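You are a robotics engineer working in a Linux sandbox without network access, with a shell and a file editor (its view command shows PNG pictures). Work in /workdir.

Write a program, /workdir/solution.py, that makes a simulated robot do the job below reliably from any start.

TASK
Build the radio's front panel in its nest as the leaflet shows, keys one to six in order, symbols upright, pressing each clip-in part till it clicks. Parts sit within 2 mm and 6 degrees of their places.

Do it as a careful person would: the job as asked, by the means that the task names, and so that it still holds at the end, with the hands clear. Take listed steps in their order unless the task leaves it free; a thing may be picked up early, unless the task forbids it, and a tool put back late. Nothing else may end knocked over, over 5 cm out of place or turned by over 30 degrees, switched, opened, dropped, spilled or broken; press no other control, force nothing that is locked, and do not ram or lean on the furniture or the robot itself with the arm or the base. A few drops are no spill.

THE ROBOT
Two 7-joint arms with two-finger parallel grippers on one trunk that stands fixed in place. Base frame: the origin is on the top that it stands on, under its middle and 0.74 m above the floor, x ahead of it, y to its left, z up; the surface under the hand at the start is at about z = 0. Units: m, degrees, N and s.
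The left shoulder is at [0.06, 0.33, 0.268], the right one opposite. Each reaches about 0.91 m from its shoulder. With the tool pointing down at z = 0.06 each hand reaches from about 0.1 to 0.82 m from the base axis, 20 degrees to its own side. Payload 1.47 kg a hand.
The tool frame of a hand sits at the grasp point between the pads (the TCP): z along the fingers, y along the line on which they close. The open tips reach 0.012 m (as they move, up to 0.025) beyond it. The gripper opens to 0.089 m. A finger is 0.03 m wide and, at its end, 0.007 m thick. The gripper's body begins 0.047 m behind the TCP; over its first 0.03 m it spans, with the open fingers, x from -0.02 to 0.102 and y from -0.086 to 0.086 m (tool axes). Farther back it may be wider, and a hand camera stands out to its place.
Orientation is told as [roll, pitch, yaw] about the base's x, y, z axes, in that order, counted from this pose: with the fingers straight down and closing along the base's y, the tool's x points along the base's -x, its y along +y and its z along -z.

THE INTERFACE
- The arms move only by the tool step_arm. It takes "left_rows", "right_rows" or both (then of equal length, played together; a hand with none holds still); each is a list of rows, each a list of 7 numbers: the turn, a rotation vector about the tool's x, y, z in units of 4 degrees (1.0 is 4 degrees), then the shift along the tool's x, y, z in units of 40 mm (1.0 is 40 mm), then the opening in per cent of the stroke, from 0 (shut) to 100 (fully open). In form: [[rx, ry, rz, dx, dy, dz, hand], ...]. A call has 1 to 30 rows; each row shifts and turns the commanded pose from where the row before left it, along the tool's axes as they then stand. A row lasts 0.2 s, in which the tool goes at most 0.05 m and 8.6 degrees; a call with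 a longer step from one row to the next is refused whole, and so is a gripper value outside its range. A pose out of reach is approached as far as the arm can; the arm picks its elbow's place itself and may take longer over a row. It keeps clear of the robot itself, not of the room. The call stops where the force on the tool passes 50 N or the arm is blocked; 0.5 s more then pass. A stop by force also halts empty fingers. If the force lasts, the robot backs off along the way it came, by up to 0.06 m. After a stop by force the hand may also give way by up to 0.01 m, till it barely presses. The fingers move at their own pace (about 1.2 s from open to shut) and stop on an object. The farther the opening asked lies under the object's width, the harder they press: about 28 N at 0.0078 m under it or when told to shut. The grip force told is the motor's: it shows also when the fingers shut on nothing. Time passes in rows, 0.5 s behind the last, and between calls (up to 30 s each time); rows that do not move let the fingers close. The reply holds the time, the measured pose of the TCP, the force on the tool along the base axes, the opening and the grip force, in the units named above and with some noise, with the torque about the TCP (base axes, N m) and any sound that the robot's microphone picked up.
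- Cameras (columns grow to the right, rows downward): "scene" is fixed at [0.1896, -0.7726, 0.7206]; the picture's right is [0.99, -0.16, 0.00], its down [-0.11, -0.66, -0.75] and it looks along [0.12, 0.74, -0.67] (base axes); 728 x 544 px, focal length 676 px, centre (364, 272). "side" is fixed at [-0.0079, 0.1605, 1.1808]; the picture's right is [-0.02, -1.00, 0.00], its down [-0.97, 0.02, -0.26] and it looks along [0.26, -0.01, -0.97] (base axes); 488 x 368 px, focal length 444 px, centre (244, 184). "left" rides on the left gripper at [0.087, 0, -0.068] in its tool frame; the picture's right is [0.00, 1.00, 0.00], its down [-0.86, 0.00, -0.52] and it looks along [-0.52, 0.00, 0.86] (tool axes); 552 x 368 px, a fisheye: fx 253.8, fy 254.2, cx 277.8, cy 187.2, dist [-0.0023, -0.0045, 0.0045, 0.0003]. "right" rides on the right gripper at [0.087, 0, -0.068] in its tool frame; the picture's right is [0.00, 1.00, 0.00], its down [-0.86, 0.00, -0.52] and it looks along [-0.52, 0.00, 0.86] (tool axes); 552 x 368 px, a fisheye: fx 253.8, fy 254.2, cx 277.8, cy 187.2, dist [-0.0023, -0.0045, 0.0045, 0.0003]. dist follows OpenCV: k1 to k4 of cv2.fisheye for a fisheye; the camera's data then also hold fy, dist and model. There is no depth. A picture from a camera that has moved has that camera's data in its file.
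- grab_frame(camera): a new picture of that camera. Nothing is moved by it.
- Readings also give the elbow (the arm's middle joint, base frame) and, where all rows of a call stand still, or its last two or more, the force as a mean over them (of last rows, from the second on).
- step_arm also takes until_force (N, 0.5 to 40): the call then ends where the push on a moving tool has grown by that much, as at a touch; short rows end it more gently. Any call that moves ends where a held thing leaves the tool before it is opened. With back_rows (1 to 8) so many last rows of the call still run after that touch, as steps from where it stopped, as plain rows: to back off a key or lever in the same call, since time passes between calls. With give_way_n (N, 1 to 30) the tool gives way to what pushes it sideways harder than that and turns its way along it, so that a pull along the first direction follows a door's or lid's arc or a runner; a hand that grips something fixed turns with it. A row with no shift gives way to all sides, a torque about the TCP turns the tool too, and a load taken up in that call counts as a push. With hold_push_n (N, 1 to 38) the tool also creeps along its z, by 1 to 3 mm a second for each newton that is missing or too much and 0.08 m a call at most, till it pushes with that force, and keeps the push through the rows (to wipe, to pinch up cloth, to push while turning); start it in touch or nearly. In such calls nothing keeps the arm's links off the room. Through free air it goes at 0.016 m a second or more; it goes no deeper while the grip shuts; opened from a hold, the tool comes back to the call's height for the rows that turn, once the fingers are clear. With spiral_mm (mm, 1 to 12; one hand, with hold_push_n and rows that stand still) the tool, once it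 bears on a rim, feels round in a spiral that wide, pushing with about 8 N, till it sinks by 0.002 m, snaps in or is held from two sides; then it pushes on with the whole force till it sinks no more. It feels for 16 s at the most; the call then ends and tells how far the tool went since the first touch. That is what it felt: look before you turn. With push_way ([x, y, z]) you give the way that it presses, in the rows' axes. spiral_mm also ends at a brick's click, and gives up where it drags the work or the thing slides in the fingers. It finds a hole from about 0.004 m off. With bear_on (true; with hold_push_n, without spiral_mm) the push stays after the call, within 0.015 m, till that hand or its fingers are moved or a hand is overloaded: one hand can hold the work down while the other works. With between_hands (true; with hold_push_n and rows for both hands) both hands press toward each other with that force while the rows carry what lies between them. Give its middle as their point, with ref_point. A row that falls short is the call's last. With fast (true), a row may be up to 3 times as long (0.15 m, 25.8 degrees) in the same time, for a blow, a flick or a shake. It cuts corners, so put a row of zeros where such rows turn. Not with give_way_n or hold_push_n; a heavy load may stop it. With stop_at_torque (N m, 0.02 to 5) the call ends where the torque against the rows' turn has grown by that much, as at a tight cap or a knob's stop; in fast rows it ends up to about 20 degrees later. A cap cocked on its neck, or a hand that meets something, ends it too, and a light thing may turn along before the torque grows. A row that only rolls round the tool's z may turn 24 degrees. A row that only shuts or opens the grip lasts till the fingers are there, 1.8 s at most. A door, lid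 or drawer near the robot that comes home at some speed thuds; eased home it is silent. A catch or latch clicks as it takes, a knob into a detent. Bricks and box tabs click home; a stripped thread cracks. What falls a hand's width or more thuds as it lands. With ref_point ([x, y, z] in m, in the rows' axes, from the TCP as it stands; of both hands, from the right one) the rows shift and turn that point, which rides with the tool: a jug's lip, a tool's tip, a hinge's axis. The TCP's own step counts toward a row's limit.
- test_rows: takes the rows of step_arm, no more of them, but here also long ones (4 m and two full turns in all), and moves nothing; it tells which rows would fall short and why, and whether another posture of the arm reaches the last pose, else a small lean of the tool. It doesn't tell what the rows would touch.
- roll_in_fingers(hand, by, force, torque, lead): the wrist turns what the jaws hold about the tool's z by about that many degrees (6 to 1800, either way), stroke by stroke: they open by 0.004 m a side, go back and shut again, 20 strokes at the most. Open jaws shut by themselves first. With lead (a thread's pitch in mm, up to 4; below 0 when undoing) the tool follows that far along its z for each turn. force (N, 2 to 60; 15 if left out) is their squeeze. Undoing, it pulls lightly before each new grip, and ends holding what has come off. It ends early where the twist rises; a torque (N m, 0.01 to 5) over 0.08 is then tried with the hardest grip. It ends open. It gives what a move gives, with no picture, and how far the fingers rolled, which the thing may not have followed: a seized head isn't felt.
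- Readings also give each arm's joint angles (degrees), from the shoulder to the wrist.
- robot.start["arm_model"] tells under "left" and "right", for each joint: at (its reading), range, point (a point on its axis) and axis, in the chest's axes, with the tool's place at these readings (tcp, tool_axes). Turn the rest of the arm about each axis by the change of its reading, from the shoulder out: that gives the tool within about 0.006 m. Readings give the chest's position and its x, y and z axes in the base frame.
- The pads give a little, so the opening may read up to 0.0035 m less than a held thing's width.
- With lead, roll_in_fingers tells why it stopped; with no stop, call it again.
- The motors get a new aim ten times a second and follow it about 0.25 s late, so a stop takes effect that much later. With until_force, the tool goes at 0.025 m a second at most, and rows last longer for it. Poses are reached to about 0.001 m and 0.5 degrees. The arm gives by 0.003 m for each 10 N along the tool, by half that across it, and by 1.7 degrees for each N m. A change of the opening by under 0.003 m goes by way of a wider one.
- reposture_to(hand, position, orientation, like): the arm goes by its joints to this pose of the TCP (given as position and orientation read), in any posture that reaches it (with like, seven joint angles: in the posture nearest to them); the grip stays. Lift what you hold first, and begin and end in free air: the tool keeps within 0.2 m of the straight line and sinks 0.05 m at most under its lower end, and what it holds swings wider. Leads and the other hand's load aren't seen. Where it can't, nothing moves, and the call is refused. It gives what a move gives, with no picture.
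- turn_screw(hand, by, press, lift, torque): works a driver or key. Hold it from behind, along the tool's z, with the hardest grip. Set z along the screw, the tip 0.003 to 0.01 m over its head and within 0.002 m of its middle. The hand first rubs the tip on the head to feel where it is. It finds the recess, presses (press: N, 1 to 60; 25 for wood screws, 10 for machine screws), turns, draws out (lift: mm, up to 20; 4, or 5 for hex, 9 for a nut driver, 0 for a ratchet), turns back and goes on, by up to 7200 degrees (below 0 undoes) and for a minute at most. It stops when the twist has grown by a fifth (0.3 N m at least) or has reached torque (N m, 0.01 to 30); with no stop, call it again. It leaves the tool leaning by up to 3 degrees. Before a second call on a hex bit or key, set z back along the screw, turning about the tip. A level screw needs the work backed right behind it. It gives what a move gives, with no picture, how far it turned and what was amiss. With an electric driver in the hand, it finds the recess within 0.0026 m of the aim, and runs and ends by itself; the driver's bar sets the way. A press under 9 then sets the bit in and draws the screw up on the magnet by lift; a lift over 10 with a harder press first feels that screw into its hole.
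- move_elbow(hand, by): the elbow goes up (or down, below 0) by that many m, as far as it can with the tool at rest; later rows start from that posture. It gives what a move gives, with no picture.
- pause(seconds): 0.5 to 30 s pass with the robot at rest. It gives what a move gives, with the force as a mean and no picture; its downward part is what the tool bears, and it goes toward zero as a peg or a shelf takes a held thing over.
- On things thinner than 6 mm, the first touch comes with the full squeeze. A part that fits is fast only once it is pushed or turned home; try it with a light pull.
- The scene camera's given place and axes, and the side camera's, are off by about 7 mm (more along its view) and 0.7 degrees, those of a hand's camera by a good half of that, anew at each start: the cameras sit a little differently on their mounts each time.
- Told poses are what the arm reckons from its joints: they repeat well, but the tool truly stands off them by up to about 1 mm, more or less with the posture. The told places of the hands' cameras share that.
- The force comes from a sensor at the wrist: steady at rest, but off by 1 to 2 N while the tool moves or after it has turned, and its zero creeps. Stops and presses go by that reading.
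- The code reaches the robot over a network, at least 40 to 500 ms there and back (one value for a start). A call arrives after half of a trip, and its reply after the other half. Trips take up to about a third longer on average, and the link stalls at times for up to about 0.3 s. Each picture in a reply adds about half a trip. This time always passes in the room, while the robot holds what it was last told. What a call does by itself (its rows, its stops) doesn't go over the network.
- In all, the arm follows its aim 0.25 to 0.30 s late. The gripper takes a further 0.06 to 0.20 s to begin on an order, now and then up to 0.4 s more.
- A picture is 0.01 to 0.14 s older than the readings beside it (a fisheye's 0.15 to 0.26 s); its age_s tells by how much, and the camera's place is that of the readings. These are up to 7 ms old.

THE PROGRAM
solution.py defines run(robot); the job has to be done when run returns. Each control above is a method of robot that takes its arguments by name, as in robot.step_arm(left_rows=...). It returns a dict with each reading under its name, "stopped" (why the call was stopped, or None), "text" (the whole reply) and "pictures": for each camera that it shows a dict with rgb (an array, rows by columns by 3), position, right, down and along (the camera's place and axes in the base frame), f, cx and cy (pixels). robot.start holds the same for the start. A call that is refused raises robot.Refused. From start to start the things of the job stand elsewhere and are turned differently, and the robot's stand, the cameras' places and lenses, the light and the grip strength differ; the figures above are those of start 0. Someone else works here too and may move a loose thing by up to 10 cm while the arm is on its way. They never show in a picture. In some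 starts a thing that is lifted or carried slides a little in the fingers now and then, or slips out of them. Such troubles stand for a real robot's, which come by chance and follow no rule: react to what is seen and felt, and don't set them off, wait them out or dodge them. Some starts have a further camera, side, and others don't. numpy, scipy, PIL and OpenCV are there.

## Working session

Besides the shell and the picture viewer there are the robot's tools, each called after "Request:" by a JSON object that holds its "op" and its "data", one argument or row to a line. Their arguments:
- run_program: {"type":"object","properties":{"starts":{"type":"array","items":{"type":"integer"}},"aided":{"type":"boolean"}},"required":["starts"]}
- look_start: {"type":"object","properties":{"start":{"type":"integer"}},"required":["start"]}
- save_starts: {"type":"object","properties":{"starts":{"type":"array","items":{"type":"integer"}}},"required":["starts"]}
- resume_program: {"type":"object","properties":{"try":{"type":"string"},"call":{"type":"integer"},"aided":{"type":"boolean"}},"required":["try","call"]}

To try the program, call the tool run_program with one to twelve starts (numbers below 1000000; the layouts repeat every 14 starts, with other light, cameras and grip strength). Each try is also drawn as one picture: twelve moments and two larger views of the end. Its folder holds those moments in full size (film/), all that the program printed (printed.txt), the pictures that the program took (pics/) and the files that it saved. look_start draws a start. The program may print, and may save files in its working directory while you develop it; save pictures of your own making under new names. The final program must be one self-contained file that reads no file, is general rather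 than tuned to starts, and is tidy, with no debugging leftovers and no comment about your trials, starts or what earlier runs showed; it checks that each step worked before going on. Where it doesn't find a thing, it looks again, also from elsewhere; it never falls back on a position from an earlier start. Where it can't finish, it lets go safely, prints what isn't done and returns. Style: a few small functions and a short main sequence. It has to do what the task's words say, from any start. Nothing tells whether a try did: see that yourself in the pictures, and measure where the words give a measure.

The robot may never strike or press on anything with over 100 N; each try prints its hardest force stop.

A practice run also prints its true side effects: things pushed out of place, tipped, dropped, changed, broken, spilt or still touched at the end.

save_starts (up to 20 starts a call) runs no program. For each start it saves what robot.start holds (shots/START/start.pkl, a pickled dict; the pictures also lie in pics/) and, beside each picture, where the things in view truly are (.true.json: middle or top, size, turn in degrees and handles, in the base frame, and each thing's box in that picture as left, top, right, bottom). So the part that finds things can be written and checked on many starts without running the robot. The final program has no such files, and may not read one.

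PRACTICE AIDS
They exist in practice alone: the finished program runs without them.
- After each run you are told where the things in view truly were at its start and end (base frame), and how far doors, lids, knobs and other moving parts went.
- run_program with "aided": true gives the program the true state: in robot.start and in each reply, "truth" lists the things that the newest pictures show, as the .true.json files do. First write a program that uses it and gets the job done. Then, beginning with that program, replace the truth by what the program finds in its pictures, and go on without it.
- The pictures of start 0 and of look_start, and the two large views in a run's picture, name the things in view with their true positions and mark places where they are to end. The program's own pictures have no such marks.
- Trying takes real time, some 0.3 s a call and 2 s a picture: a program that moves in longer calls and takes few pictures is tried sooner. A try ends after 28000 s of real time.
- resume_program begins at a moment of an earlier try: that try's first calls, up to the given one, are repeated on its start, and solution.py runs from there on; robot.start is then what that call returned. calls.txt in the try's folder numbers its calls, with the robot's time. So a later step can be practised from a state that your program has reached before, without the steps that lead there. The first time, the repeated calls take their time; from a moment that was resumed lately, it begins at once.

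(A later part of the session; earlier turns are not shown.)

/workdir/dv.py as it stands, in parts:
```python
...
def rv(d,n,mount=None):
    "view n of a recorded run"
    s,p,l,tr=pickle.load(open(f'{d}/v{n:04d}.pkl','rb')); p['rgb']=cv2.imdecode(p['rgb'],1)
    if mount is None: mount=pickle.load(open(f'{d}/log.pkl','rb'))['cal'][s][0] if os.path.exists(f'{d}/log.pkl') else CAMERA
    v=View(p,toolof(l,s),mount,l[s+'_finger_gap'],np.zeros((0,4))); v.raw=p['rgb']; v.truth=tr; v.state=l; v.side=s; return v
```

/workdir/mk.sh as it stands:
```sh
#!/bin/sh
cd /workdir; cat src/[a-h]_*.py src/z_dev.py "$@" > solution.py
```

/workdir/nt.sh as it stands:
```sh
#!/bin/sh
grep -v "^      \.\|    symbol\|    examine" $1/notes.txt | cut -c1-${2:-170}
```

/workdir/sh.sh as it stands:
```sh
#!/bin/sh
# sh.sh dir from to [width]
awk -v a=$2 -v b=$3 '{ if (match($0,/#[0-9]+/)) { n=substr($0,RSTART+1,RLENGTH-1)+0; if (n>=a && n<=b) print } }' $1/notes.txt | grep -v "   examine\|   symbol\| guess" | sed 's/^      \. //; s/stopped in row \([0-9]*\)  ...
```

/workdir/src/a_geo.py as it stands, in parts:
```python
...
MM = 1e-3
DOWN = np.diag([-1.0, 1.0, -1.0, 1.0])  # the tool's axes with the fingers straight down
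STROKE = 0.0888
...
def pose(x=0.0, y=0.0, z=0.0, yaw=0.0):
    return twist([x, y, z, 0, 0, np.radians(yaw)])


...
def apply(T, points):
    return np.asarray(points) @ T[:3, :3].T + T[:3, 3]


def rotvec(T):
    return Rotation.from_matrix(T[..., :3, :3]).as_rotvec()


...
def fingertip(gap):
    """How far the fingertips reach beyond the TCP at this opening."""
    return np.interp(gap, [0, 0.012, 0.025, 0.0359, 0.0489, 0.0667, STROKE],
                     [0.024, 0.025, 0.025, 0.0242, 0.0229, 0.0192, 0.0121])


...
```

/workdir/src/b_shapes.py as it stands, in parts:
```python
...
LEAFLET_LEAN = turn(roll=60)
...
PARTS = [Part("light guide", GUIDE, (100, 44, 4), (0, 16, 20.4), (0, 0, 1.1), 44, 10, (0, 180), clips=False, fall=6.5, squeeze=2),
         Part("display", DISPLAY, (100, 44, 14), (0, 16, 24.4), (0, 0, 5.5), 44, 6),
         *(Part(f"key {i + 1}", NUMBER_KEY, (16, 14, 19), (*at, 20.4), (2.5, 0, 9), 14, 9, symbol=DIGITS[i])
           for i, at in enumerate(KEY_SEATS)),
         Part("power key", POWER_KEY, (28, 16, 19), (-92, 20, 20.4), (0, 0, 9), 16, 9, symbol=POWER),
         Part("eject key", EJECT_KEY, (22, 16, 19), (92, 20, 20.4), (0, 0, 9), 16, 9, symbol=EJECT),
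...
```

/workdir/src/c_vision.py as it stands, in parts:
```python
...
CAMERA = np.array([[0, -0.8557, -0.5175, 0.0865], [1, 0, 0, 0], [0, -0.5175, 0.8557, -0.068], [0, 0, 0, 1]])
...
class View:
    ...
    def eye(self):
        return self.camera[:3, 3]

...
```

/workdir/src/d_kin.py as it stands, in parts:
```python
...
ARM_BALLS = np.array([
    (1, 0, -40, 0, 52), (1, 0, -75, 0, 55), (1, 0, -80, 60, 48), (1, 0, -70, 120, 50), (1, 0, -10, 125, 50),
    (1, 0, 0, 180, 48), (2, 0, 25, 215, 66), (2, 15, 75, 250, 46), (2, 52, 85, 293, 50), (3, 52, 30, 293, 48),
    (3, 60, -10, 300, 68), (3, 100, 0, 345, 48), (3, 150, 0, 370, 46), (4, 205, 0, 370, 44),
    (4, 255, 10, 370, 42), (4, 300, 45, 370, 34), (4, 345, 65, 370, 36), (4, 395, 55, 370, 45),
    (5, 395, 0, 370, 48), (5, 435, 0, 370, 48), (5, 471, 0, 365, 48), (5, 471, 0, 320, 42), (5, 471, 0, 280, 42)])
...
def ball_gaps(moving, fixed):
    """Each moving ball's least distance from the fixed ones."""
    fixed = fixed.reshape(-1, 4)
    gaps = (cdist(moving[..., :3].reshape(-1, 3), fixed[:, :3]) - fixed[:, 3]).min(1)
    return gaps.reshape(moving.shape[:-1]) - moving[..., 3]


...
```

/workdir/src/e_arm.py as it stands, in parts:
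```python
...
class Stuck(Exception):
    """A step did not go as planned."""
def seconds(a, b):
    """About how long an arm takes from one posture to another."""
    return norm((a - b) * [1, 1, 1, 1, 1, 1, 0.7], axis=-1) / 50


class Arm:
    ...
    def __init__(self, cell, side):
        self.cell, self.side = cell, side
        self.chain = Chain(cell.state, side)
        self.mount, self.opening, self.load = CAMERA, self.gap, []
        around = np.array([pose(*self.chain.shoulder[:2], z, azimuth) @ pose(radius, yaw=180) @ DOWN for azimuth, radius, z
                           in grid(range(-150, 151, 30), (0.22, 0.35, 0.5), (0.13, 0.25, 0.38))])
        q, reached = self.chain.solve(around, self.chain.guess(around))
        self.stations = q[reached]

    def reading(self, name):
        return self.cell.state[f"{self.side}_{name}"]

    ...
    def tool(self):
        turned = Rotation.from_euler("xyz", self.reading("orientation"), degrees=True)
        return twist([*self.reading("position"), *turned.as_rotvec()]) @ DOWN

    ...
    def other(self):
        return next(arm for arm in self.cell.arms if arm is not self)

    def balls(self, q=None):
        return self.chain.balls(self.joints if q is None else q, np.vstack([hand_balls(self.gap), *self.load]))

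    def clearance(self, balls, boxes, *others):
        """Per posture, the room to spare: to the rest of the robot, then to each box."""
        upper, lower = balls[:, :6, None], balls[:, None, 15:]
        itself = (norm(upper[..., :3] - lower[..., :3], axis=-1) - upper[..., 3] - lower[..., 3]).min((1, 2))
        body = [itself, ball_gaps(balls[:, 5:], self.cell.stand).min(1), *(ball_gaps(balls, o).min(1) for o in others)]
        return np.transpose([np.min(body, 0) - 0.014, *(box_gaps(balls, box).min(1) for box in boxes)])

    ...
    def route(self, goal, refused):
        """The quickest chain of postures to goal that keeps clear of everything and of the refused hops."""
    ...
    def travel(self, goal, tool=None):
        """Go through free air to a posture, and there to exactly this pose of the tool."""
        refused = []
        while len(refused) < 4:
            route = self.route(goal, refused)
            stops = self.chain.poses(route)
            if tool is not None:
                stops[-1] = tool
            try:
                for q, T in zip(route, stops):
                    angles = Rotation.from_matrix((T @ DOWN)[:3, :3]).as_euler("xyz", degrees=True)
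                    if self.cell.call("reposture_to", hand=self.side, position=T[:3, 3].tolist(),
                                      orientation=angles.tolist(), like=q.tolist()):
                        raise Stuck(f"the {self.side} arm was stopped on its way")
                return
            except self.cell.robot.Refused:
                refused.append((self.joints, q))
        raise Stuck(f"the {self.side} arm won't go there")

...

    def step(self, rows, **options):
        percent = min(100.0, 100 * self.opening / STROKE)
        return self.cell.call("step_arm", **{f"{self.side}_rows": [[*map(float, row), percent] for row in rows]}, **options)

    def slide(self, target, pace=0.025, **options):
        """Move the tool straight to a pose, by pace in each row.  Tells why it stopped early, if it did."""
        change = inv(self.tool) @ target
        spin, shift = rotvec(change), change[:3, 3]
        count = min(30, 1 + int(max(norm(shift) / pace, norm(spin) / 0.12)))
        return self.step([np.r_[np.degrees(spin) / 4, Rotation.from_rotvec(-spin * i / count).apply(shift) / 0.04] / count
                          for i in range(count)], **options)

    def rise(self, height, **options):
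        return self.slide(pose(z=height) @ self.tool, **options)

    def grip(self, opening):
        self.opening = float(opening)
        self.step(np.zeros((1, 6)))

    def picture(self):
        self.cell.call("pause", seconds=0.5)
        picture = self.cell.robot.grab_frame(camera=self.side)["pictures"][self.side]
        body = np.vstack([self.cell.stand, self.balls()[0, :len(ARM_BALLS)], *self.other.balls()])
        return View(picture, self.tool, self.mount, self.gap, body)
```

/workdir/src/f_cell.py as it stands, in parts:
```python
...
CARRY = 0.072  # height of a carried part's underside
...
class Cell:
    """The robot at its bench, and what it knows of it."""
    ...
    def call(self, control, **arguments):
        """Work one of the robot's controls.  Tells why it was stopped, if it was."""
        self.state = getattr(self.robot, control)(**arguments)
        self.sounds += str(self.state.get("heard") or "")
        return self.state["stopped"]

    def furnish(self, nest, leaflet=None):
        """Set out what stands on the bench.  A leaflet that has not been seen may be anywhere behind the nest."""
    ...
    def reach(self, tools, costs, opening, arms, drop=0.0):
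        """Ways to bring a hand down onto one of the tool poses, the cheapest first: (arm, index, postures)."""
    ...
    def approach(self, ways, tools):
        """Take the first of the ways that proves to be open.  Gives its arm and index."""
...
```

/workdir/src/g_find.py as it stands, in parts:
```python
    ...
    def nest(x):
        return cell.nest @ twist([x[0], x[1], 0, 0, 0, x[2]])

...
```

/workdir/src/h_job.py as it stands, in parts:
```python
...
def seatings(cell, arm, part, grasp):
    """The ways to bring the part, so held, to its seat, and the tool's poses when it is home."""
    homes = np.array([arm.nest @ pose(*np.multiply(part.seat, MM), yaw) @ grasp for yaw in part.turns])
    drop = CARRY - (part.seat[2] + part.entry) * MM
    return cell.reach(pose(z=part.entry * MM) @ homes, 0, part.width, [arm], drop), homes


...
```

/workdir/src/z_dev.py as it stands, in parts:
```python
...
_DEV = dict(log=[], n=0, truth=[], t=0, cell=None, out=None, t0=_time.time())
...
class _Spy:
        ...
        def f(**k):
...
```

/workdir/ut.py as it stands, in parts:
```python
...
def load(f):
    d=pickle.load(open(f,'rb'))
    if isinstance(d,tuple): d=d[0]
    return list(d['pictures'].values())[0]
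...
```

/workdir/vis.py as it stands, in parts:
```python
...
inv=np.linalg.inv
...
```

```bash
cd /workdir && ./sh.sh runs/015_start1 119 150 170;  ./sh.sh runs/015_start1 254 257 170; ./nt.sh runs/015_start1 190 | grep -v " guess\| more\| entry" | sed -n '/slot trim/,$p'; grep -c snap runs/015_start1/notes.txt
```

```text
#119 266.4 step r [ 227.1 -167.1   64.4] [-0.1, 0.3, -44.8] F[-0.5, -0.1, -0.1] g14.1/24.7  
266s #119  entry <-0.3 1.0 -9.4 | 0.3 0.1 -0.2>  TRUE [ 225. -165.   39.] -45.0 0
#120 269.9 step r [ 226.5 -167.4   56.1] [-0.1, 0.3, -44.7] F[-1.2, -0.9, 1.2] g14.1/24.7 UF13 
270s #120  down <-0.1 0.3 -1.1 | 0.3 0.1 -0.3>  TRUE [ 224. -165.   31.] -45.0 0
#121 271.4 step r [ 226.5 -167.4   56.1] [-0.1, 0.3, -44.7] F[-0.6, -0.6, 0.8] g14.1/24.4 UF3 
271s #121  more <-0.1 0.3 -1.1 | 0.3 0.1 -0.3>  TRUE [ 224. -165.   31.] -45.0 0
#122 273.0 step r [ 226.5 -167.4   56.1] [-0.1, 0.3, -44.7] F[-0.5, -0.7, 1.1] g14.1/24.4 UF4 
273s #122  more <-0.1 0.3 -1.1 | 0.3 0.1 -0.3>  TRUE [ 224. -165.   31.] -45.0 0
#123 274.1 step r [ 226.  -167.6   59.7] [-0.1, 0.3, -44.7] F[-0.1, 0.1, 0.0] g14.1/24.2  
#124 276.9 step r [ 226.2 -167.6   54.6] [-0.2, 0.5, -44.8] F[-0.1, -0.1, 0.5] g14.1/24.2 stopped in row 10 (right hand): it sank and bears again, or is held from two sid
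277s #124  spiral <-0.0 -0.1 0.4 | 0.4 0.3 -0.2>  TRUE [ 224. -165.   30.] -45.0 0
#125 278.4 step r [ 225.3 -167.6  105.9] [-0.3, 0.5, -44.8] F[-0.1, 0.2, 0.2] g14.1/24.7  
#126 280.6 repo r [ 389.1 -355.4  106.4] [0.3, 0.2, -95.3] F[0.6, 0.0, 0.1] g14.1/24.4  
#127 282.1 step r [ 388.9 -355.1   49.7] [0.3, 0.2, -95.3] F[0.6, -0.1, 0.0] g14.1/24.3  
#128 285.5 step r [ 389.  -354.    34.6] [0.3, 0.2, -95.3] F[0.1, 0.1, 0.4] g14.1/24.5 UF13 
#129 286.6 step r [ 389.  -354.    34.6] [0.3, 0.2, -95.3] F[-0.1, 0.1, 0.5] g14.1/24.8  
#130 288.4 step r [ 389.  -354.    34.6] [0.3, 0.2, -95.3] F[0.1, 0.1, 0.2] g18.0/0.0  
#131 290.5 step r [ 389.  -354.6   99.9] [0.3, 0.2, -95.3] F[0.1, -0.1, 0.2] g18.0/0.1  
290s #131 == key 1 
#132 297.4 repo r [ 362.7 -504.5  129.8] [0.2, 0.1, -121.3] F[0.4, -0.2, 0.1] g18.0/0.0  
#133 301.0 repo r [-189.4 -762.6  129.8] [0.1, 0.1, 179.9] F[0.7, 0.1, -0.4] g18.0/0.0  
#134 311.6 repo l [250.8 220.7 380. ] [0.0, -0.1, 149.9] F[0.2, 0.4, 0.2] g30.4/0.1  
312s #134 == key 2 
#135 344.1 repo l [416.6 -71.9  68.9] [0.3, -0.3, 100.1] F[0.1, 0.2, 0.3] g30.4/0.1  
346s #137  close <425.1 -119.4 0.0 | 0.0 0.0 -76.4> 0.866 0.922 0.216  TRUE [ 426. -120.   10.] -76.0 0
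#138 348.3 repo l [ 425.8 -122.3  106. ] [0.2, -0.1, 103.5] F[0.2, 0.2, -0.2] g30.4/0.1  
#139 349.8 step l [ 425.5 -122.2  105.8] [0.2, -0.1, 103.5] F[0.2, 0.3, 0.1] g23.5/0.1  
351s #141  hover <425.5 -120.0 0.0 | 0.0 0.0 -77.0> 0.803 left 5  TRUE [ 426. -120.   10.] -76.0 0
#142 353.1 step l [ 426.5 -121.9   59.6] [-0.2, 0.0, 102.9] F[0.3, 0.3, 0.2] g23.5/0.1  
#143 355.8 step l [ 425.7 -123.5   33.5] [-0.2, 0.0, 103.5] F[0.2, -0.1, 0.3] g23.5/0.0  
#144 357.3 step l [ 426.  -122.7   33.6] [-0.2, 0.0, 103.5] F[0.2, -0.2, 0.1] g14.1/27.9  
#145 359.2 step l [ 426.1 -123.3  105.6] [-0.1, 0.0, 103.5] F[0.0, -0.1, -0.7] g11.2/0.9  
#146 360.4 repo l [ 426.4 -123.3  105.4] [-0.2, 0.0, 103.5] F[0.0, -0.1, 0.1] g3.3/0.1 stopped (left hand): the held thing left the tool; the commanded pose is now the me
#147 362.8 repo l [ 240.1 -181.8  105.2] [-0.3, 0.0, 135.4] F[0.3, 0.0, 0.2] g3.3/0.1  
364s #149 == key 2 
#150 367.5 repo l [ 233.2 -152.4  250.5] [0.1, 15.8, 160.1] F[0.1, 0.0, 0.3] g3.3/0.1  
#254 577.4 step r [ 288.3 -230.2   58.8] [0.1, -0.3, 134.5] F[-1.7, 0.8, 0.4] g14.1/24.8  
#255 580.5 step r [ 287.9 -229.6   54.1] [0.2, -0.2, 134.5] F[-0.1, -0.2, 0.5] g14.1/24.8 stopped in row 10 (right hand): it sank and bears again, or is held from two sid
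580s #255  spiral <-0.4 -0.2 0.6 | -0.2 -0.1 0.2>  TRUE [ 286. -228.   29.] -45.0 0
#256 582.0 step r [ 287.  -229.9  106. ] [0.2, -0.1, 134.6] F[0.2, -0.1, 0.0] g14.1/24.8  
#257 585.1 repo r [ 421.4 -289.7  106.5] [0.0, -0.1, -144.0] F[0.0, 0.0, 0.3] g14.1/25.2  
969s #422 == slot trim 
980s #426  close <171.4 -308.1 0.0 | 0.0 0.0 -53.8> 0.901 1 1  TRUE [ 171. -307.    6.] -54.0 0
986s #428 REFUSED reposture_to it found no way there; nothing moved left [  77.59   61.91    0.26   40.33    5.81   91.5  -156.58] [29.4, 5.4, 0.6, 85.6, 0.1, 89.1, -120.0] [149.7, -14.3, 0.
990s #429 REFUSED reposture_to it found no way there; nothing moved left [  77.59   61.91    0.26   40.33    5.81   91.5  -156.58] [68.6, 31.2, -0.8, 61.9, 5.4, 96.9, -144.7] [149.7, -14.3, 
992s #430 REFUSED reposture_to it found no way there; nothing moved left [  77.59   61.91    0.26   40.33    5.81   91.5  -156.58] [70.0, 35.8, 1.3, 60.4, 4.7, 94.4, -147.1] [149.6, -14.3, 0
994s #431 REFUSED reposture_to it found no way there; nothing moved left [  77.59   61.91    0.26   40.33    5.81   91.5  -156.58] [71.1, 40.1, 2.7, 57.8, 3.9, 93.3, -148.9] [149.6, -14.3, 0
997s #432 REFUSED reposture_to it found no way there; nothing moved left [77.59 61.99  0.26 40.19  5.81 91.56 23.43] [61.4, 5.7, -1.4, 85.1, 0.1, 89.3, -148.9] [149.6, -14.3, 0.3, 149.5, 0.1
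1000s #433 REFUSED reposture_to it found no way there; nothing moved left [77.59 61.99  0.26 40.19  5.81 91.56 23.43] [65.7, 14.5, -0.3, 77.6, 1.2, 91.1, -104.9] [149.6, -14.3, 0.3, 149.5, 0
1002s #434 REFUSED reposture_to it found no way there; nothing moved left [77.59 61.99  0.26 40.19  5.81 91.56 23.43] [69.9, 21.9, -1.2, 75.4, 2.5, 88.7, -72.6] [149.6, -14.3, 0.3, 149.5, 0.
1004s #435 REFUSED reposture_to it found no way there; nothing moved left [77.59 61.99  0.26 40.19  5.81 91.56 23.43] [73.1, 29.0, -2.5, 70.9, 4.1, 88.4, -49.0] [149.6, -14.3, 0.3, 149.5, 0.
1008s #437 REFUSED reposture_to it found no way there; nothing moved left [  67.91   64.17   27.35   39.93  -17.05   92.51 -148.95] [66.1, 5.6, -6.6, 85.2, 0.6, 89.3, -49.6] [115.0, -54.0, 3
1011s #438 REFUSED reposture_to it found no way there; nothing moved left [  67.91   64.17   27.35   39.93  -17.05   92.51 -148.95] [68.0, 15.1, -0.7, 76.8, -3.1, 92.2, -75.5] [115.0, -54.0,
1012s #439 REFUSED reposture_to it found no way there; nothing moved left [  67.91   64.17   27.35   39.93  -17.05   92.51 -148.95] [68.9, 24.1, 4.2, 67.2, -5.6, 96.0, -95.4] [114.9, -54.0, 
1015s #440 REFUSED reposture_to it found no way there; nothing moved left [  67.91   64.17   27.35   39.93  -17.05   92.51 -148.95] [67.4, 39.8, 15.8, 55.0, -10.4, 97.2, -123.1] [114.9, -54.
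1015s #440 REFUSED reposture_to it found no way there; nothing moved left [ 76.69  58.01  -4.46  28.18   9.06 108.44 -50.86] [67.4, 39.8, 15.8, 55.0, -10.4, 97.2, -123.1] [114.9, -54.0, 3.6,
1026s #441 REFUSED reposture_to it found no way there; nothing moved left [ 86.84  64.26 -26.19  39.1   28.07  94.43  16.44] [78.3, 61.7, -8.0, 27.9, 13.1, 105.2, -13.9] [114.9, -54.0, 3.6, 
1028s #442 REFUSED reposture_to it found no way there; nothing moved left [ 86.84  64.26 -26.19  39.1   28.07  94.43  16.44] [82.9, 63.4, -18.5, 34.1, 21.7, 98.8, 9.6] [114.9, -54.0, 3.6, 15
1028s #442 REFUSED reposture_to it found no way there; nothing moved left [ 85.16  64.38 -24.13  35.33  26.41  97.47  15.22] [82.9, 63.4, -18.5, 34.1, 21.7, 98.8, 9.6] [114.9, -54.0, 3.6, 15
1028s #442 == slot trim 
1040s #445  close <170.6 -306.3 0.0 | 0.0 0.0 126.5> 0.915 1 1  TRUE [ 171. -307.    6.] -54.0 0
1075s #447 REFUSED reposture_to it found no way there; nothing moved left [  67.28   63.03   27.52   42.23  -16.88   91.48 -148.42] [64.2, 50.4, 15.6, 64.1, -0.5, 75.2, -126.5] [149.9, -14.5
1077s #448 REFUSED reposture_to it found no way there; nothing moved left [  67.28   63.03   27.52   42.23  -16.88   91.48 -148.42] [65.4, 55.8, 21.0, 53.2, -8.1, 84.5, -138.1] [149.9, -14.5
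1079s #449 REFUSED reposture_to it found no way there; nothing moved left [  67.28   63.03   27.52   42.23  -16.88   91.48 -148.42] [65.8, 58.7, 25.2, 47.7, -13.1, 88.8, -142.9] [149.9, -14.
1082s #451 REFUSED reposture_to it found no way there; nothing moved left [  67.28   63.03   27.52   42.23  -16.88   91.48 -148.42] [67.1, 60.6, 25.4, 43.4, -13.9, 91.7, -146.2] [149.9, -14.
1082s #451 == left ring 
1118s #455  close <85.0 -146.0 0.0 | 0.0 0.0 18.6> 0.974 1 1  TRUE [ -65. -116.    4.] 173.0 0  TRUE [  85. -146.    4.] 110.0 0
1124s #459  hover <85.3 -145.9 0.0 | 0.0 0.0 21.1> 0.966 left 80  TRUE [ -65. -116.    4.] 173.0 0  TRUE [  85. -146.    4.] 110.0 0
1136s #466  held <1.0 -0.6 -0.0 | 0.0 1.5 0.0> 0.937  TRUE [ -65. -116.    4.] 173.0 0  TRUE [ 203. -126.   76.] 124.0 0
1142s #469  down <-0.7 -0.4 -0.1 | 0.0 0.4 -0.4>  TRUE [ -65. -116.    4.] 173.0 0  TRUE [ 204. -126.   38.] 125.0 0
1147s #472 == right ring 
1154s #475  close <-132.4 -251.4 0.0 | 0.0 0.0 6.4> 0.662 1 1  TRUE [ -65. -116.    4.] 173.0 0  TRUE [ 204. -126.   38.] 124.0 0
1160s #478  close <-65.4 -115.2 0.0 | 0.0 0.0 3.6> 0.963 1 1  TRUE [ -65. -116.    4.] 173.0 0  TRUE [ 204. -126.   38.] 124.0 0
1168s #483  hover <-65.1 -115.3 0.0 | 0.0 0.0 5.1> 0.909 right 50  TRUE [ -65. -116.    4.] 173.0 0  TRUE [ 204. -126.   38.] 124.0 0
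1184s #492  held <-1.1 -0.4 -0.0 | -0.0 -2.2 0.0> 0.953  TRUE [ 340. -262.   76.] 22.0 0  TRUE [ 204. -126.   38.] 124.0 0
1190s #495  down <-0.0 0.1 -0.1 | 0.0 0.0 0.2>  TRUE [ 340. -263.   38.] 22.0 0  TRUE [ 204. -126.   38.] 124.0 0
1195s #498 == left knob 
1201s #502  close <268.5 -392.6 0.0 | 0.0 0.0 8.8> 0.837 1 1  TRUE [ 479. -537.   10.] 165.0 0  TRUE [ 269. -392.   10.] -12.0 0
1208s #506  hover <268.3 -392.5 0.0 | 0.0 0.0 8.6> 0.790 right 2  TRUE [ 479. -537.   10.] 165.0 0  TRUE [ 269. -392.   10.] -12.0 0
1221s #513  held <0.1 0.0 0.0 | -0.0 2.8 -0.1> 0.759  TRUE [ 479. -537.   10.] 165.0 0  TRUE [ 204. -127.   81.] 75.0 0
1229s #516  down <0.2 -0.3 0.0 | -0.0 -0.2 0.1>  TRUE [ 479. -537.   10.] 165.0 0  TRUE [ 204. -127.   48.] 75.0 0
1234s #519 == right knob 
1241s #522  close <478.4 -537.8 0.0 | 0.0 0.0 -168.9> 0.834 1 1  TRUE [ 479. -537.   10.] 165.0 0  TRUE [ 204. -127.   48.] 75.0 0
1247s #526  hover <478.1 -537.8 0.0 | 0.0 0.0 -169.4> 0.792 right 50  TRUE [ 479. -537.   10.] 165.0 0  TRUE [ 204. -127.   48.] 75.0 0
1259s #533  held <-0.4 -0.3 0.0 | 0.0 -1.8 -0.0> 0.793  TRUE [ 340. -262.   82.] -131.0 0  TRUE [ 204. -127.   48.] 75.0 0
1266s #536  down <-0.0 -0.4 0.1 | -0.2 0.4 -0.4>  TRUE [ 340. -262.   48.] -131.0 0  TRUE [ 204. -127.   48.] 75.0 0
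10
```

```bash
cd /workdir && cat >> dv.py <<'E'
def note(*a,**k): pass
class Rec:
    "a recorded run: cell at any call, views with body"
    class Refused(Exception): pass
    def __init__(s,d):
        s.dir=d if '/' in d else glob.glob(f'/workdir/runs/{d}*')[0]; s.L=pickle.load(open(s.dir+'/log.pkl','rb')); s.start=s.L['start']; s.log={n:(a,k,r) for n,a,k,r in s.L['log']}
        s.cell=Cell(s); s.cell.furnish(*s.L['scene'][:2]); s.pics=sorted(int(f[-8:-4]) for f in glob.glob(s.dir+'/v*.pkl'))
        for a in s.cell.arms: a.mount,a.nest=s.L['cal'][a.side]
    def at(s,n):
        while n and 'left_position' not in s.log[n][2]: n-=1
        s.cell.state=s.log[n][2] if n else s.start; return s.cell
    def view(s,n):
        side=s.log[n][1]['camera']; c=s.at(n); a=c.arms[side=='right']; v=rv(s.dir,n,a.mount)
        v.body=np.vstack([c.stand,a.balls()[0,:len(ARM_BALLS)],*a.other.balls()]); return v
E
cat > t6.py <<'E'
from dv import *
R=Rec('015_start1'); print([(n,R.log[n][2].get('heard')) for n in (120,121,122,123,124,125,255,256)])
c=R.at(429); L,Rr=c.arms
for n,q in((429,[77.59,61.91,0.26,40.33,5.81,91.5,-156.58]),(437,[67.91,64.17,27.35,39.93,-17.05,92.51,-148.95]),(440,[76.69,58.01,-4.46,28.18,9.06,108.44,-50.86]),(442,[85.16,64.38,-24.13,35.33,26.41,97.47,15.22]),(442,[82.9,63.4,-18.5,34.1,21.7,98.8,9.6]),(451,[67.28,63.03,27.52,42.23,-16.88,91.48,-148.42]),(451,[67.1,60.6,25.4,43.4,-13.9,91.7,-146.2])):
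    R.at(n); b=L.balls(np.array(q))[0]; o=Rr.balls()[0]
    for nm,F in(('stand',c.stand),('other',o)):
        D=cdist(b[5:,:3],F[:,:3])-b[5:,3:]-F[:,3]; i,j=np.unravel_index(D.argmin(),D.shape); print(n,nm,i+5,j,round(D.min()*1000),end=' | ')
    print()
R=Rec('015_start0'); c=R.at(476); L,Rr=c.arms; print(L.joints,Rr.joints,L.clearance(L.balls(),c.airspace,Rr.balls())*1000)
p=PARTS[-2]; g=inv(pose(.1555,.0772,0.072,4))@Rr.tool; w,h=seatings(c,Rr,p,g); print(len(w),w[0][2],Rr.clearance(Rr.balls(w[0][2]),c.airspace,L.balls())*1000)
E
python3 t6.py
```

```text
[(120, None), (121, None), (122, None), (123, None), (124, None), (125, None), (255, None), (256, None)]
429 stand 55 45 18 | 429 other 18 6 31 | 
437 stand 55 45 17 | 437 other 20 6 25 | 
440 stand 28 49 27 | 440 other 28 4 19 | 
442 stand 42 45 17 | 442 other 20 6 20 | 
442 stand 42 46 17 | 442 other 20 6 21 | 
451 stand 55 45 17 | 451 other 19 4 36 | 
451 stand 55 45 22 | 451 other 19 6 30 | 
[  0.2 -14.4  -0.3 149.4   0.2  45.2  -0.1] [ 72.8   1.3   4.  137.8  -0.2  40.8 -87.1] [[ 66.   107.07 193.52 523.16 283.16 661.33  98.76  88.57 168.15  72.07  48.32]]
51 [[ 71.97  37.25   0.01  85.05  -0.07  57.62 -58.22]
 [ 71.97  38.66   0.01  85.9   -0.08  55.35 -58.21]] [[ -1.19  80.66 391.32 629.45 390.2  126.4   68.66  51.66 304.72  45.66  15.66]
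 [  5.35  62.16 391.32 629.45 390.2  126.41  50.16  33.16 297.17  27.16  -2.84]]
```

```bash
cd /workdir && cat > t6.py <<'E'
from dv import *
R=Rec('015_start0'); c=R.at(476); L,Rr=c.arms
p=PARTS[-2]; g=inv(pose(.1555,.0772,0.072,4))@Rr.tool; w,h=seatings(c,Rr,p,g)
R.reposture_to=lambda **k: print(k) or 1/0
P=w[0][2]; needed=Rr.balls(np.vstack([np.linspace(Rr.joints, P[0], 4)[1:-1], P]))
q = np.vstack([L.stations + np.eye(7)[6] * roll for roll in (-120, 0, 120)]); cl=L.clearance(L.balls(q), c.airspace, Rr.balls()); print(len(q),(cl.min(1)>.02).sum())
q = np.vstack([L.joints, q[cl.min(1) > 0.02]]); G=ball_gaps(L.balls(q), needed); cr=np.exp(-np.maximum(G, 0) / 0.02).sum(1); b=np.argmin(30*cr+seconds(q,q[0])); print(cr[0],cr[b],q[b])
t=time.time()
try: print(L.route(q[b],[]))
except Stuck as e: print(e)
print(time.time()-t)
print(L.clearance(L.balls(np.linspace(L.joints,q[b],12)),c.airspace,Rr.balls())*1000)
E
python3 t6.py; ./sh.sh runs/015_start0 460 471
```

```text
297 172
1.5455537777056843 0.024392431416020335 [149.99  12.46  -0.01 118.51   0.01  49.04  -0.  ]
the left arm finds no way
21.6287579536438
[[ 66.   107.07 193.52 523.16 283.16 661.33  98.76  88.57 168.15  72.07  48.32]
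 [ 66.   109.68 192.06 523.18 283.18 629.03 100.8   90.05 144.68  74.68  49.81]
 [ 66.   111.76 217.2  533.41 293.41 545.73  99.99  84.83 166.17  76.76  46.97]
 [ 46.06 113.3  269.02 545.09 305.09 448.14 101.35  84.42 210.57  78.3   48.33]
 [ -9.1  114.31 345.89 563.72 323.72 360.35 102.5   85.52 268.72  79.31  49.36]
 [-77.42 114.79 433.84 575.43 335.43 291.84 123.   109.07 334.83  79.79  77.86]
 [-61.55 114.74 507.18 589.72 349.72 247.58 162.65 159.   416.38  79.74 128.25]
 [-25.21 114.16 530.36 596.5  356.5  231.04 231.34 235.66 512.47  79.16 205.61]
 [-55.25 113.06 553.82 579.11 339.11 244.34 265.28 261.68 569.53  78.06 222.13]
 [-64.85 111.45 575.49 563.1  323.1  288.53 264.02 260.18 567.37  76.45 220.48]
 [ 14.92 109.32 602.68 549.35 309.35 363.07 261.78 257.6  563.46  74.32 217.73]
 [ 66.   106.7  620.52 538.64 298.64 465.13 258.66 254.06 557.98  71.7  214.01]]
#460 951.2 step l [260.1  75.2 100.2] [0.0, -30.3, -169.8] F[-0.2, 0.0, 0.1] g44.9/0.1  
951s #460 == left knob 
#461 955.6 repo l [187.9 112.8 118.5] [5.8, -4.3, 107.8] F[0.2, -0.2, -0.1] g44.9/0.2  
#462 956.9 repo l [163.  125.3  70.9] [-0.2, -0.1, 79.9] F[0.2, -0.3, 0.3] g44.9/0.0  
958s #464  close <155.3 77.7 0.0 | 0.0 0.0 3.6> 0.843 1 1  TRUE [156.  78.  10.] 6.0 0  TRUE [ 400. -369.   10.] -71.0 0
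#465 961.6 repo l [162.4 125.2 111.1] [-0.2, 0.0, 80.0] F[0.0, 0.0, 0.2] g44.9/0.0  
#466 963.8 repo l [410.1 330.5 130.2] [0.3, -0.3, -179.8] F[-0.4, 0.0, -0.1] g44.9/0.0  
#467 967.6 repo r [ -49.5 -140.   379.8] [0.3, 0.2, 60.0] F[5.4, -7.6, 4.1] g44.9/0.1  
#468 969.1 repo r [  59.9 -110.1  379.9] [-0.1, 0.2, 29.8] F[5.2, -6.1, 3.1] g44.9/0.0  
#469 971.2 repo r [155.5  78.  104.6] [-0.1, 0.0, -16.5] F[3.5, -4.4, 2.5] g44.9/0.1  
#470 972.7 step r [155.5  77.9 104.2] [-0.1, 0.0, -16.5] F[3.0, -4.6, 2.2] g40.8/0.1  
```

```bash
cd /workdir && python3 - <<'E'
s=open('src/e_arm.py').read()
s=s.replace('''        self.mount, self.opening, self.load = CAMERA, self.gap, []
''','''        self.aim, self.opening = self.tool, self.gap  # what it was last told
        self.mount, self.nest, self.load = CAMERA, None, []
''')
s=s.replace('''                    if self.cell.call("reposture_to", hand=self.side, position=T[:3, 3].tolist(),
                                      orientation=angles.tolist(), like=q.tolist()):
                        raise Stuck(f"the {self.side} arm was stopped on its way")
''','''                    stopped = self.cell.call("reposture_to", hand=self.side, position=T[:3, 3].tolist(),
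                                             orientation=angles.tolist(), like=q.tolist())
                    self.aim = self.tool if stopped else T
                    if stopped:
                        raise Stuck(f"the {self.side} arm was stopped on its way")
''')
a=s.index('    def step(self'); b=s.index('    def grip(self')
s=s[:a]+'''    def step(self, rows, **options):
        percent = min(100.0, 100 * self.opening / STROKE)
        return self.cell.call("step_arm", **{f"{self.side}_rows": [[*map(float, row), percent] for row in rows]}, **options)

    def slide(self, target, pace=0.02, **options):
        """Move the tool straight to a pose, by pace in each row.  Tells why it stopped early, if it did."""
        change = inv(self.aim) @ target
        spin, shift = rotvec(change), change[:3, 3]
        count = min(30, 1 + int(max(norm(shift) / pace, norm(spin) / 0.12)))
        stopped = self.step([np.r_[np.degrees(spin) / 4, Rotation.from_rotvec(-spin * i / count).apply(shift) / 0.04] / count
                             for i in range(count)], **options)
        self.aim = self.tool if stopped else target
        return stopped

    def rise(self, height):
        self.slide(pose(z=height) @ self.aim, 0.014)

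    def push(self, depth, force, pace=0.001):
        """Go down by depth at most, till the tool meets this force.  Tells whether it met it."""
        start = self.aim
        stopped = self.slide(pose(z=-depth) @ start, pace, until_force=force)
        if stopped and "row's line" in stopped:
            self.aim = pose(z=self.tool[2, 3] - start[2, 3]) @ start
        return bool(stopped)

'''+s[b:]
open('src/e_arm.py','w').write(s)
E
cat > x_common.py <<'E'

def dev_cell(robot,nest=pose(0.287,0.170,0,-90),leaf=pose(0.069,0.185,0,-1)):
    cell=Cell(robot); cell.furnish(nest,nest@leaf@LEAFLET_LEAN)
    for a in cell.arms: a.nest=nest
    return cell
def tru(word): return [(t['centre'],t['yaw'],t['tilt'],t['foot_top_z']) for t in _DEV['truth'] if word in t['name']]
def rep(tag,arm,word): print(tag,_DEV['n'],arm.tool[:3,3]*1000,arm.reading('contact_force'),arm.gap,arm.reading('grasp_force'),arm.cell.state.get('heard'),(arm.cell.state['stopped'] or '')[12:60],tru(word))
E
cat > x1.py <<'E'
def dev_main(robot):
    cell=dev_cell(robot); L,R=cell.arms
    # key: click and pull
    K=pose(0.244,-0.078,0,-91); G=pose(0,0,0.034)@DOWN
    cell.approach(cell.reach(np.array([K@G]),0,0.024,[R],CARRY),[pose(z=CARRY)@K@G]); R.grip(0.024); R.slide(K@G); R.grip(0.004); R.rise(CARRY); rep('key',R,'six')
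    H=cell.nest@pose(0.055,-0.046,0.0204)@G
    cell.approach(cell.reach(np.array([pose(z=.01)@H]),0,0.014,[R],0.042),[pose(z=.052)@H])
    for f in (11,13,15,18,22,22,22,30):
        R.slide(pose(z=.01)@H); R.push(0.022,f); rep(f'press {f}',R,'six'); R.slide(pose(z=.012)@H,0.002); rep('  pull',R,'six')
    R.push(0.022,18); R.grip(0.018); R.rise(0.05)
    for tip,sq in ((-0.5,4),(-0.5,10),(0.5,4),(0.5,10),(1.2,4),(0.3,4)):
        c,yaw,_,_=tru('guide')[0]; T=pose(*c[:2],0.01,yaw); G=pose(0,0,tip*MM+fingertip(0.044))@DOWN
        if R.opening<0.03: cell.approach(cell.reach(np.array([T@G]),0,0.054,[R],CARRY),[pose(z=CARRY)@T@G])
        R.grip(0.054); R.slide(T@G); R.grip(0.044-sq*MM); rep(f'guide {tip} {sq}',R,'guide'); R.rise(0.06); R.slide(R.aim@pose(0,0.05,0,20)); R.slide(pose(z=.06)@T@G); rep('  up',R,'guide')
        if tip==0.3: break
        R.slide(pose(z=0.0005)@T@G,0.012); R.grip(0.054); R.rise(0.02)
    H=cell.nest@pose(0,0.016,0.0204)@G
    cell.approach(cell.reach(np.array([pose(z=.012)@H]),0,0.044,[R],0.04),[pose(z=.052)@H]); R.slide(pose(z=.011)@H); rep('over',R,'guide'); print(repr(R.aim.round(6).tolist()))
E
./mk.sh x_common.py x1.py
```

```text
(no output)
```

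Request:
{"op": "run_program", "data": {
  "starts": [14],
  "aided": true
}}

```text
start 14: the program ran to its end; ended at 191 s after 88 calls; force stops 0; side effects: fascia guide is still touched; picture: runs/016_start14/film.png
truly, at the start (base frame, m): white light guide middle [0.39, -0.192, 0.012], turned -108.0 degrees; silver knob ring middle [0.168, 0.331, 0.004], turned -47.0 degrees; silver knob ring middle [0.135, 0.424, 0.004], turned -3.0 degrees; display middle [0.408, 0.137, 0.007], turned 68.0 degrees; number one key middle [0.149, -0.005, 0.01], turned -47.0 degrees; number two key middle [0.434, 0.045, 0.01], turned -74.0 degrees; number three key middle [0.205, -0.154, 0.01], turned -109.0 degrees; number four key middle [0.2, 0.01, 0.01], turned -120.0 degrees; number five key middle [0.291, -0.115, 0.01], turned -72.0 degrees; number six key middle [0.244, -0.078, 0.01], turned -91.0 degrees; red power key middle [0.175, -0.052, 0.01], turned -65.0 degrees; blue eject key middle [0.174, -0.232, 0.01], turned 47.0 degrees; black bezel middle [0.398, 0.531, 0.009], turned 180.0 degrees; silver slot trim middle [0.361, 0.382, 0.006], turned 56.0 degrees; black fascia knob middle [0.156, 0.078, 0.01], turned 6.0 degrees; black fascia knob middle [0.4, -0.369, 0.01], turned -71.0 degrees
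truly, at the end (base frame, m): white light guide middle [0.302, 0.171, 0.034], turned -90.0 degrees; silver knob ring middle [0.168, 0.331, 0.004], turned -47.0 degrees; silver knob ring middle [0.135, 0.424, 0.004], turned -3.0 degrees; display middle [0.408, 0.137, 0.007], turned 68.0 degrees; number one key middle [0.149, -0.005, 0.01], turned -47.0 degrees; number two key middle [0.434, 0.045, 0.01], turned -74.0 degrees; number three key middle [0.205, -0.154, 0.01], turned -109.0 degrees; number four key middle [0.2, 0.01, 0.01], turned -120.0 degrees; number five key middle [0.291, -0.115, 0.01], turned -72.0 degrees; number six key middle [0.241, 0.115, 0.03], turned -90.0 degrees; red power key middle [0.175, -0.052, 0.01], turned -65.0 degrees; blue eject key middle [0.174, -0.232, 0.01], turned 47.0 degrees; black bezel middle [0.398, 0.531, 0.009], turned 180.0 degrees; silver slot trim middle [0.361, 0.382, 0.006], turned 56.0 degrees; black fascia knob middle [0.156, 0.078, 0.01], turned 6.0 degrees; black fascia knob middle [0.4, -0.369, 0.01], turned -71.0 degrees
0.053])]
press 22 24 [241.8 115.1  52.7] [0.1, 0.3, -0.3] 0.014 20.0 snap ow 23 (right hand): the force on the tool change [([0.241, 0.115, 0.03], -90.0, 1, [0.02, 0.039])]
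  pull 25 [241.  114.8  66.7] [0.0, -0.2, -0.2] 0.014 20.1 pop  [([0.24, 0.115, 0.044], -90.0, 1, [0.034, 0.053])]
press 22 27 [241.7 115.3  52.7] [0.1, 0.0, 0.4] 0.014 19.5 snap ow 23 (right hand): the force on the tool change [([0.241, 0.115, 0.03], -90.0, 1, [0.02, 0.039])]
  pull 28 [240.7 114.9  67. ] [0.1, -0.2, -0.1] 0.014 19.9 pop  [([0.24, 0.115, 0.044], -90.0, 1, [0.034, 0.054])]
press 30 30 [241.7 115.6  51.7] [-2.3, -9.2, 20.0] 0.014 19.5 snap  [([0.241, 0.115, 0.03], -90.0, 1, [0.02, 0.039])]
  pull 31 [240.6 114.7  65.7] [0.1, 0.2, 0.0] 0.014 19.5 pop  [([0.24, 0.114, 0.044], -90.0, 1, [0.034, 0.053])]
guide -0.5 4 38 [ 389.8 -192.    33.3] [0.2, -0.2, 0.1] 0.044 8.6 None  [([0.39, -0.192, 0.012], -108.0, 0, [0.01, 0.014])]
  up 41 [ 390.  -192.3   93.7] [0.4, -0.3, -0.4] 0.044 8.1 None  [([0.39, -0.193, 0.072], -108.0, 0, [0.07, 0.075])]
guide -0.5 10 47 [ 389.3 -191.9   33.1] [0.0, -0.2, 0.3] 0.044 20.1 None  [([0.39, -0.192, 0.012], -108.0, 0, [0.01, 0.014])]
  up 50 [ 389.9 -192.4   92.9] [0.2, -0.3, 0.0] 0.044 20.3 None  [([0.39, -0.192, 0.072], -108.0, 0, [0.07, 0.074])]
guide 0.5 4 56 [ 389.4 -192.2   34.4] [0.0, -0.2, 0.2] 0.044 8.4 None  [([0.39, -0.192, 0.012], -108.0, 0, [0.01, 0.014])]
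  up 59 [ 389.9 -191.8   93.7] [-0.2, -0.3, -0.2] 0.044 8.2 None  [([0.39, -0.192, 0.071], -108.0, 0, [0.069, 0.073])]
guide 0.5 10 65 [ 389.7 -192.2   33.9] [0.4, -0.4, 0.1] 0.044 20.6 None  [([0.39, -0.192, 0.012], -108.0, 0, [0.01, 0.014])]
  up 68 [ 389.9 -191.8   94.1] [0.0, -0.1, 0.0] 0.044 20.0 None  [([0.39, -0.192, 0.073], -108.0, 0, [0.07, 0.075])]
guide 1.2 4 74 [ 389.9 -191.7   35.4] [-0.5, -0.3, 2.5] 0.0435 7.8 None  [([0.39, -0.192, 0.012], -108.0, 1, [0.009, 0.015])]
  up 77 [ 388.8 -192.6   94.2] [0.2, -0.2, 0.0] 0.0392 0.0 None  [([0.392, -0.192, 0.012], -108.0, 0, [0.01, 0.014])]
guide 0.3 4 83 [ 396.6 -195.5   33. ] [0.0, -0.2, 0.3] 0.044 8.1 None  [([0.397, -0.195, 0.012], -107.0, 0, [0.01, 0.014])]
  up 86 [ 396.3 -194.9   93.1] [0.4, -0.2, -0.3] 0.044 7.9 None  [([0.397, -0.194, 0.072], -107.0, 0, [0.07, 0.074])]
over 88 [302.6 170.2  54.8] [-0.1, 0.0, -0.2] 0.044 8.1 None  [([0.302, 0.171, 0.034], -90.0, 0, [0.032, 0.036])]
[[-0.0, 1.0, 0.0, 0.303], [1.0, 0.0, 0.0, 0.17], [0.0, 0.0, -1.0, 0.05509], [0.0, 0.0, 0.0, 1.0]]
dev: robot time 191.0 real 212 cpu 2
```

```bash
cd /workdir && head -12 runs/016_start14/printed.txt | cut -c1-190; ./sh.sh runs/016_start14 74 80 190; sed -n 122,126p runs/015_start1/calls.txt; python3 - <<'E'
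import pickle
L=pickle.load(open('runs/015_start1/log.pkl','rb'))['log']
for n,a,k,d in L:
    if n in(124,125,231): print(n,{x:y for x,y in d.items() if x not in('truth',) and not x.startswith(('left','chest'))}.keys(), d['stopped'])
E
```

```text
key 5 [243.8 -78.2 106.7] [0.2, -1.7, -1.0] 0.014 20.2 None  [([0.244, -0.078, 0.082], -91.0, 0, [0.073, 0.092])]
press 11 9 [241.6 114.9  54. ] [0.5, -0.6, -1.1] 0.014 20.0 snap ow 16 (right hand): the force on the tool change [([0.241, 0.115, 0.03], -90.0, 0, [0.02, 0.039])]
  pull 10 [240.7 114.8  67. ] [-0.2, 0.0, -0.1] 0.014 20.0 pop  [([0.24, 0.115, 0.043], -90.0, 0, [0.033, 0.052])]
press 13 12 [241.7 114.8  54. ] [0.4, -0.4, 0.2] 0.014 19.8 snap ow 18 (right hand): the force on the tool change [([0.241, 0.115, 0.03], -90.0, 0, [0.02, 0.039])]
  pull 13 [241.  114.9  67.4] [0.0, 0.0, 0.1] 0.014 20.0 pop  [([0.24, 0.115, 0.043], -90.0, 0, [0.034, 0.053])]
press 15 15 [241.5 114.6  53.8] [0.5, -0.5, 0.8] 0.014 20.5 snap ow 19 (right hand): the force on the tool change [([0.241, 0.115, 0.03], -90.0, 0, [0.02, 0.039])]
  pull 16 [240.7 115.2  65.8] [0.1, 0.1, -0.2] 0.014 19.6 pop  [([0.24, 0.115, 0.042], -90.0, 0, [0.032, 0.051])]
press 18 18 [241.7 114.8  53.8] [0.1, -0.6, 0.6] 0.014 19.4 snap ow 20 (right hand): the force on the tool change [([0.241, 0.115, 0.03], -90.0, 0, [0.02, 0.039])]
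  pull 19 [240.4 115.1  66.1] [-0.1, 0.3, 0.0] 0.014 19.7 pop  [([0.24, 0.115, 0.042], -90.0, 0, [0.032, 0.051])]
press 22 21 [241.5 114.7  53.4] [0.1, 0.1, -0.1] 0.014 19.9 snap ow 22 (right hand): the force on the tool change [([0.241, 0.115, 0.03], -90.0, 1, [0.02, 0.039])]
  pull 22 [240.6 114.7  67.2] [-0.1, 0.0, 0.0] 0.014 19.9 pop  [([0.24, 0.115, 0.043], -90.0, 1, [0.034, 0.053])]
press 22 24 [241.8 115.1  52.7] [0.1, 0.3, -0.3] 0.014 20.0 snap ow 23 (right hand): the force on the tool change [([0.241, 0.115, 0.03], -90.0, 1, [0.02, 0.039])]
#74 165.6 step r [ 389.9 -191.7   35.4] [0.3, -0.2, -107.9] F[-0.5, -0.3, 2.5] g43.5/7.8  
#75 167.1 step r [ 390.2 -191.8   48.6] [0.3, 0.0, -107.9] F[0.9, 0.4, 0.6] g39.2/0.1 stopped in row 3 (right hand): the held thing left the tool; the commanded pose is now the measured one 
#76 168.8 step r [ 437.4 -207.9   48.2] [0.1, -0.1, -128.0] F[0.1, -0.4, 0.0] g39.2/0.0  
#77 170.6 step r [ 388.8 -192.6   94.2] [0.1, -0.2, -108.1] F[0.2, -0.2, 0.0] g39.2/0.0  
#78 172.6 step r [ 390.3 -192.    35.9] [0.1, -0.3, -108.3] F[0.6, -0.1, 3.2] g39.7/0.8  
#79 174.2 step r [ 389.  -192.2   34.5] [0.0, 0.2, -108.2] F[-0.1, -0.5, 0.3] g54.3/0.0  
#80 175.6 step r [ 389.1 -192.4   54.5] [0.0, 0.2, -108.2] F[-0.1, -0.4, -0.1] g54.3/0.0  
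122 273.0 s step_arm
123 274.1 s step_arm
124 276.9 s step_arm
125 278.4 s step_arm
126 280.6 s reposture_to
124 dict_keys(['stopped', 't', 'right_position', 'right_orientation', 'right_contact_force', 'right_mean force', 'right_moment', 'right_finger_gap', 'right_grasp_force', 'right_joint angles', 'right_elbow', "right joints allow a turn about the tool's z of", 'the right tool went since the first touch', 'stopped in row 10 (right hand)']) stopped in row 10 (right hand): it sank and bears again, or is held from two sides; the commanded pose is now the measured one
125 dict_keys(['stopped', 't', 'right_position', 'right_orientation', 'right_contact_force', 'right_moment', 'right_finger_gap', 'right_grasp_force', 'right_joint angles', 'right_elbow', "right joints allow a turn about the tool's z of"]) None
231 dict_keys(['stopped', 't', 'right_position', 'right_orientation', 'right_contact_force', 'right_mean force', 'right_moment', 'right_finger_gap', 'right_grasp_force', 'right_joint angles', 'right_elbow', "right joints allow a turn about the tool's z of", 'the right tool went since the first touch', 'heard', 'stopped in row 10 (right hand)']) stopped in row 10 (right hand): it sank and bears again, or is held from two sides; the commanded pose is now the measured one
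```

```bash
cd /workdir && cat > x2.py <<'E'
OFF=(0,1.2,0)
def dev_main(robot):
    cell=dev_cell(robot); L,R=cell.arms; R.opening=0.04
    R.aim=np.array([[-0.0, 1.0, 0.0, 0.303], [1.0, 0.0, 0.0, 0.17], [0.0, 0.0, -1.0, 0.05509], [0.0, 0.0, 0.0, 1.0]]); A=R.aim
    R.slide(A@pose(OFF[0]*MM,OFF[1]*MM,0,OFF[2])); R.push(0.012,3); rep('touch',R,'guide'); R.grip(0.0476); rep('open',R,'guide')
    R.slide(pose(z=0.01)@A); R.grip(0); R.push(0.025,3); rep('feel',R,'guide')
    for d in ((0,1),(0,-2),(0,1),(1,0),(-2,0),(1,0)):
        R.step([[0,0,0,d[0]*0.001/0.04,d[1]*0.001/0.04,0]]*4,hold_push_n=4); rep(f'rub {d}',R,'guide')
E
./mk.sh x_common.py x2.py
```

```text
(no output)
```

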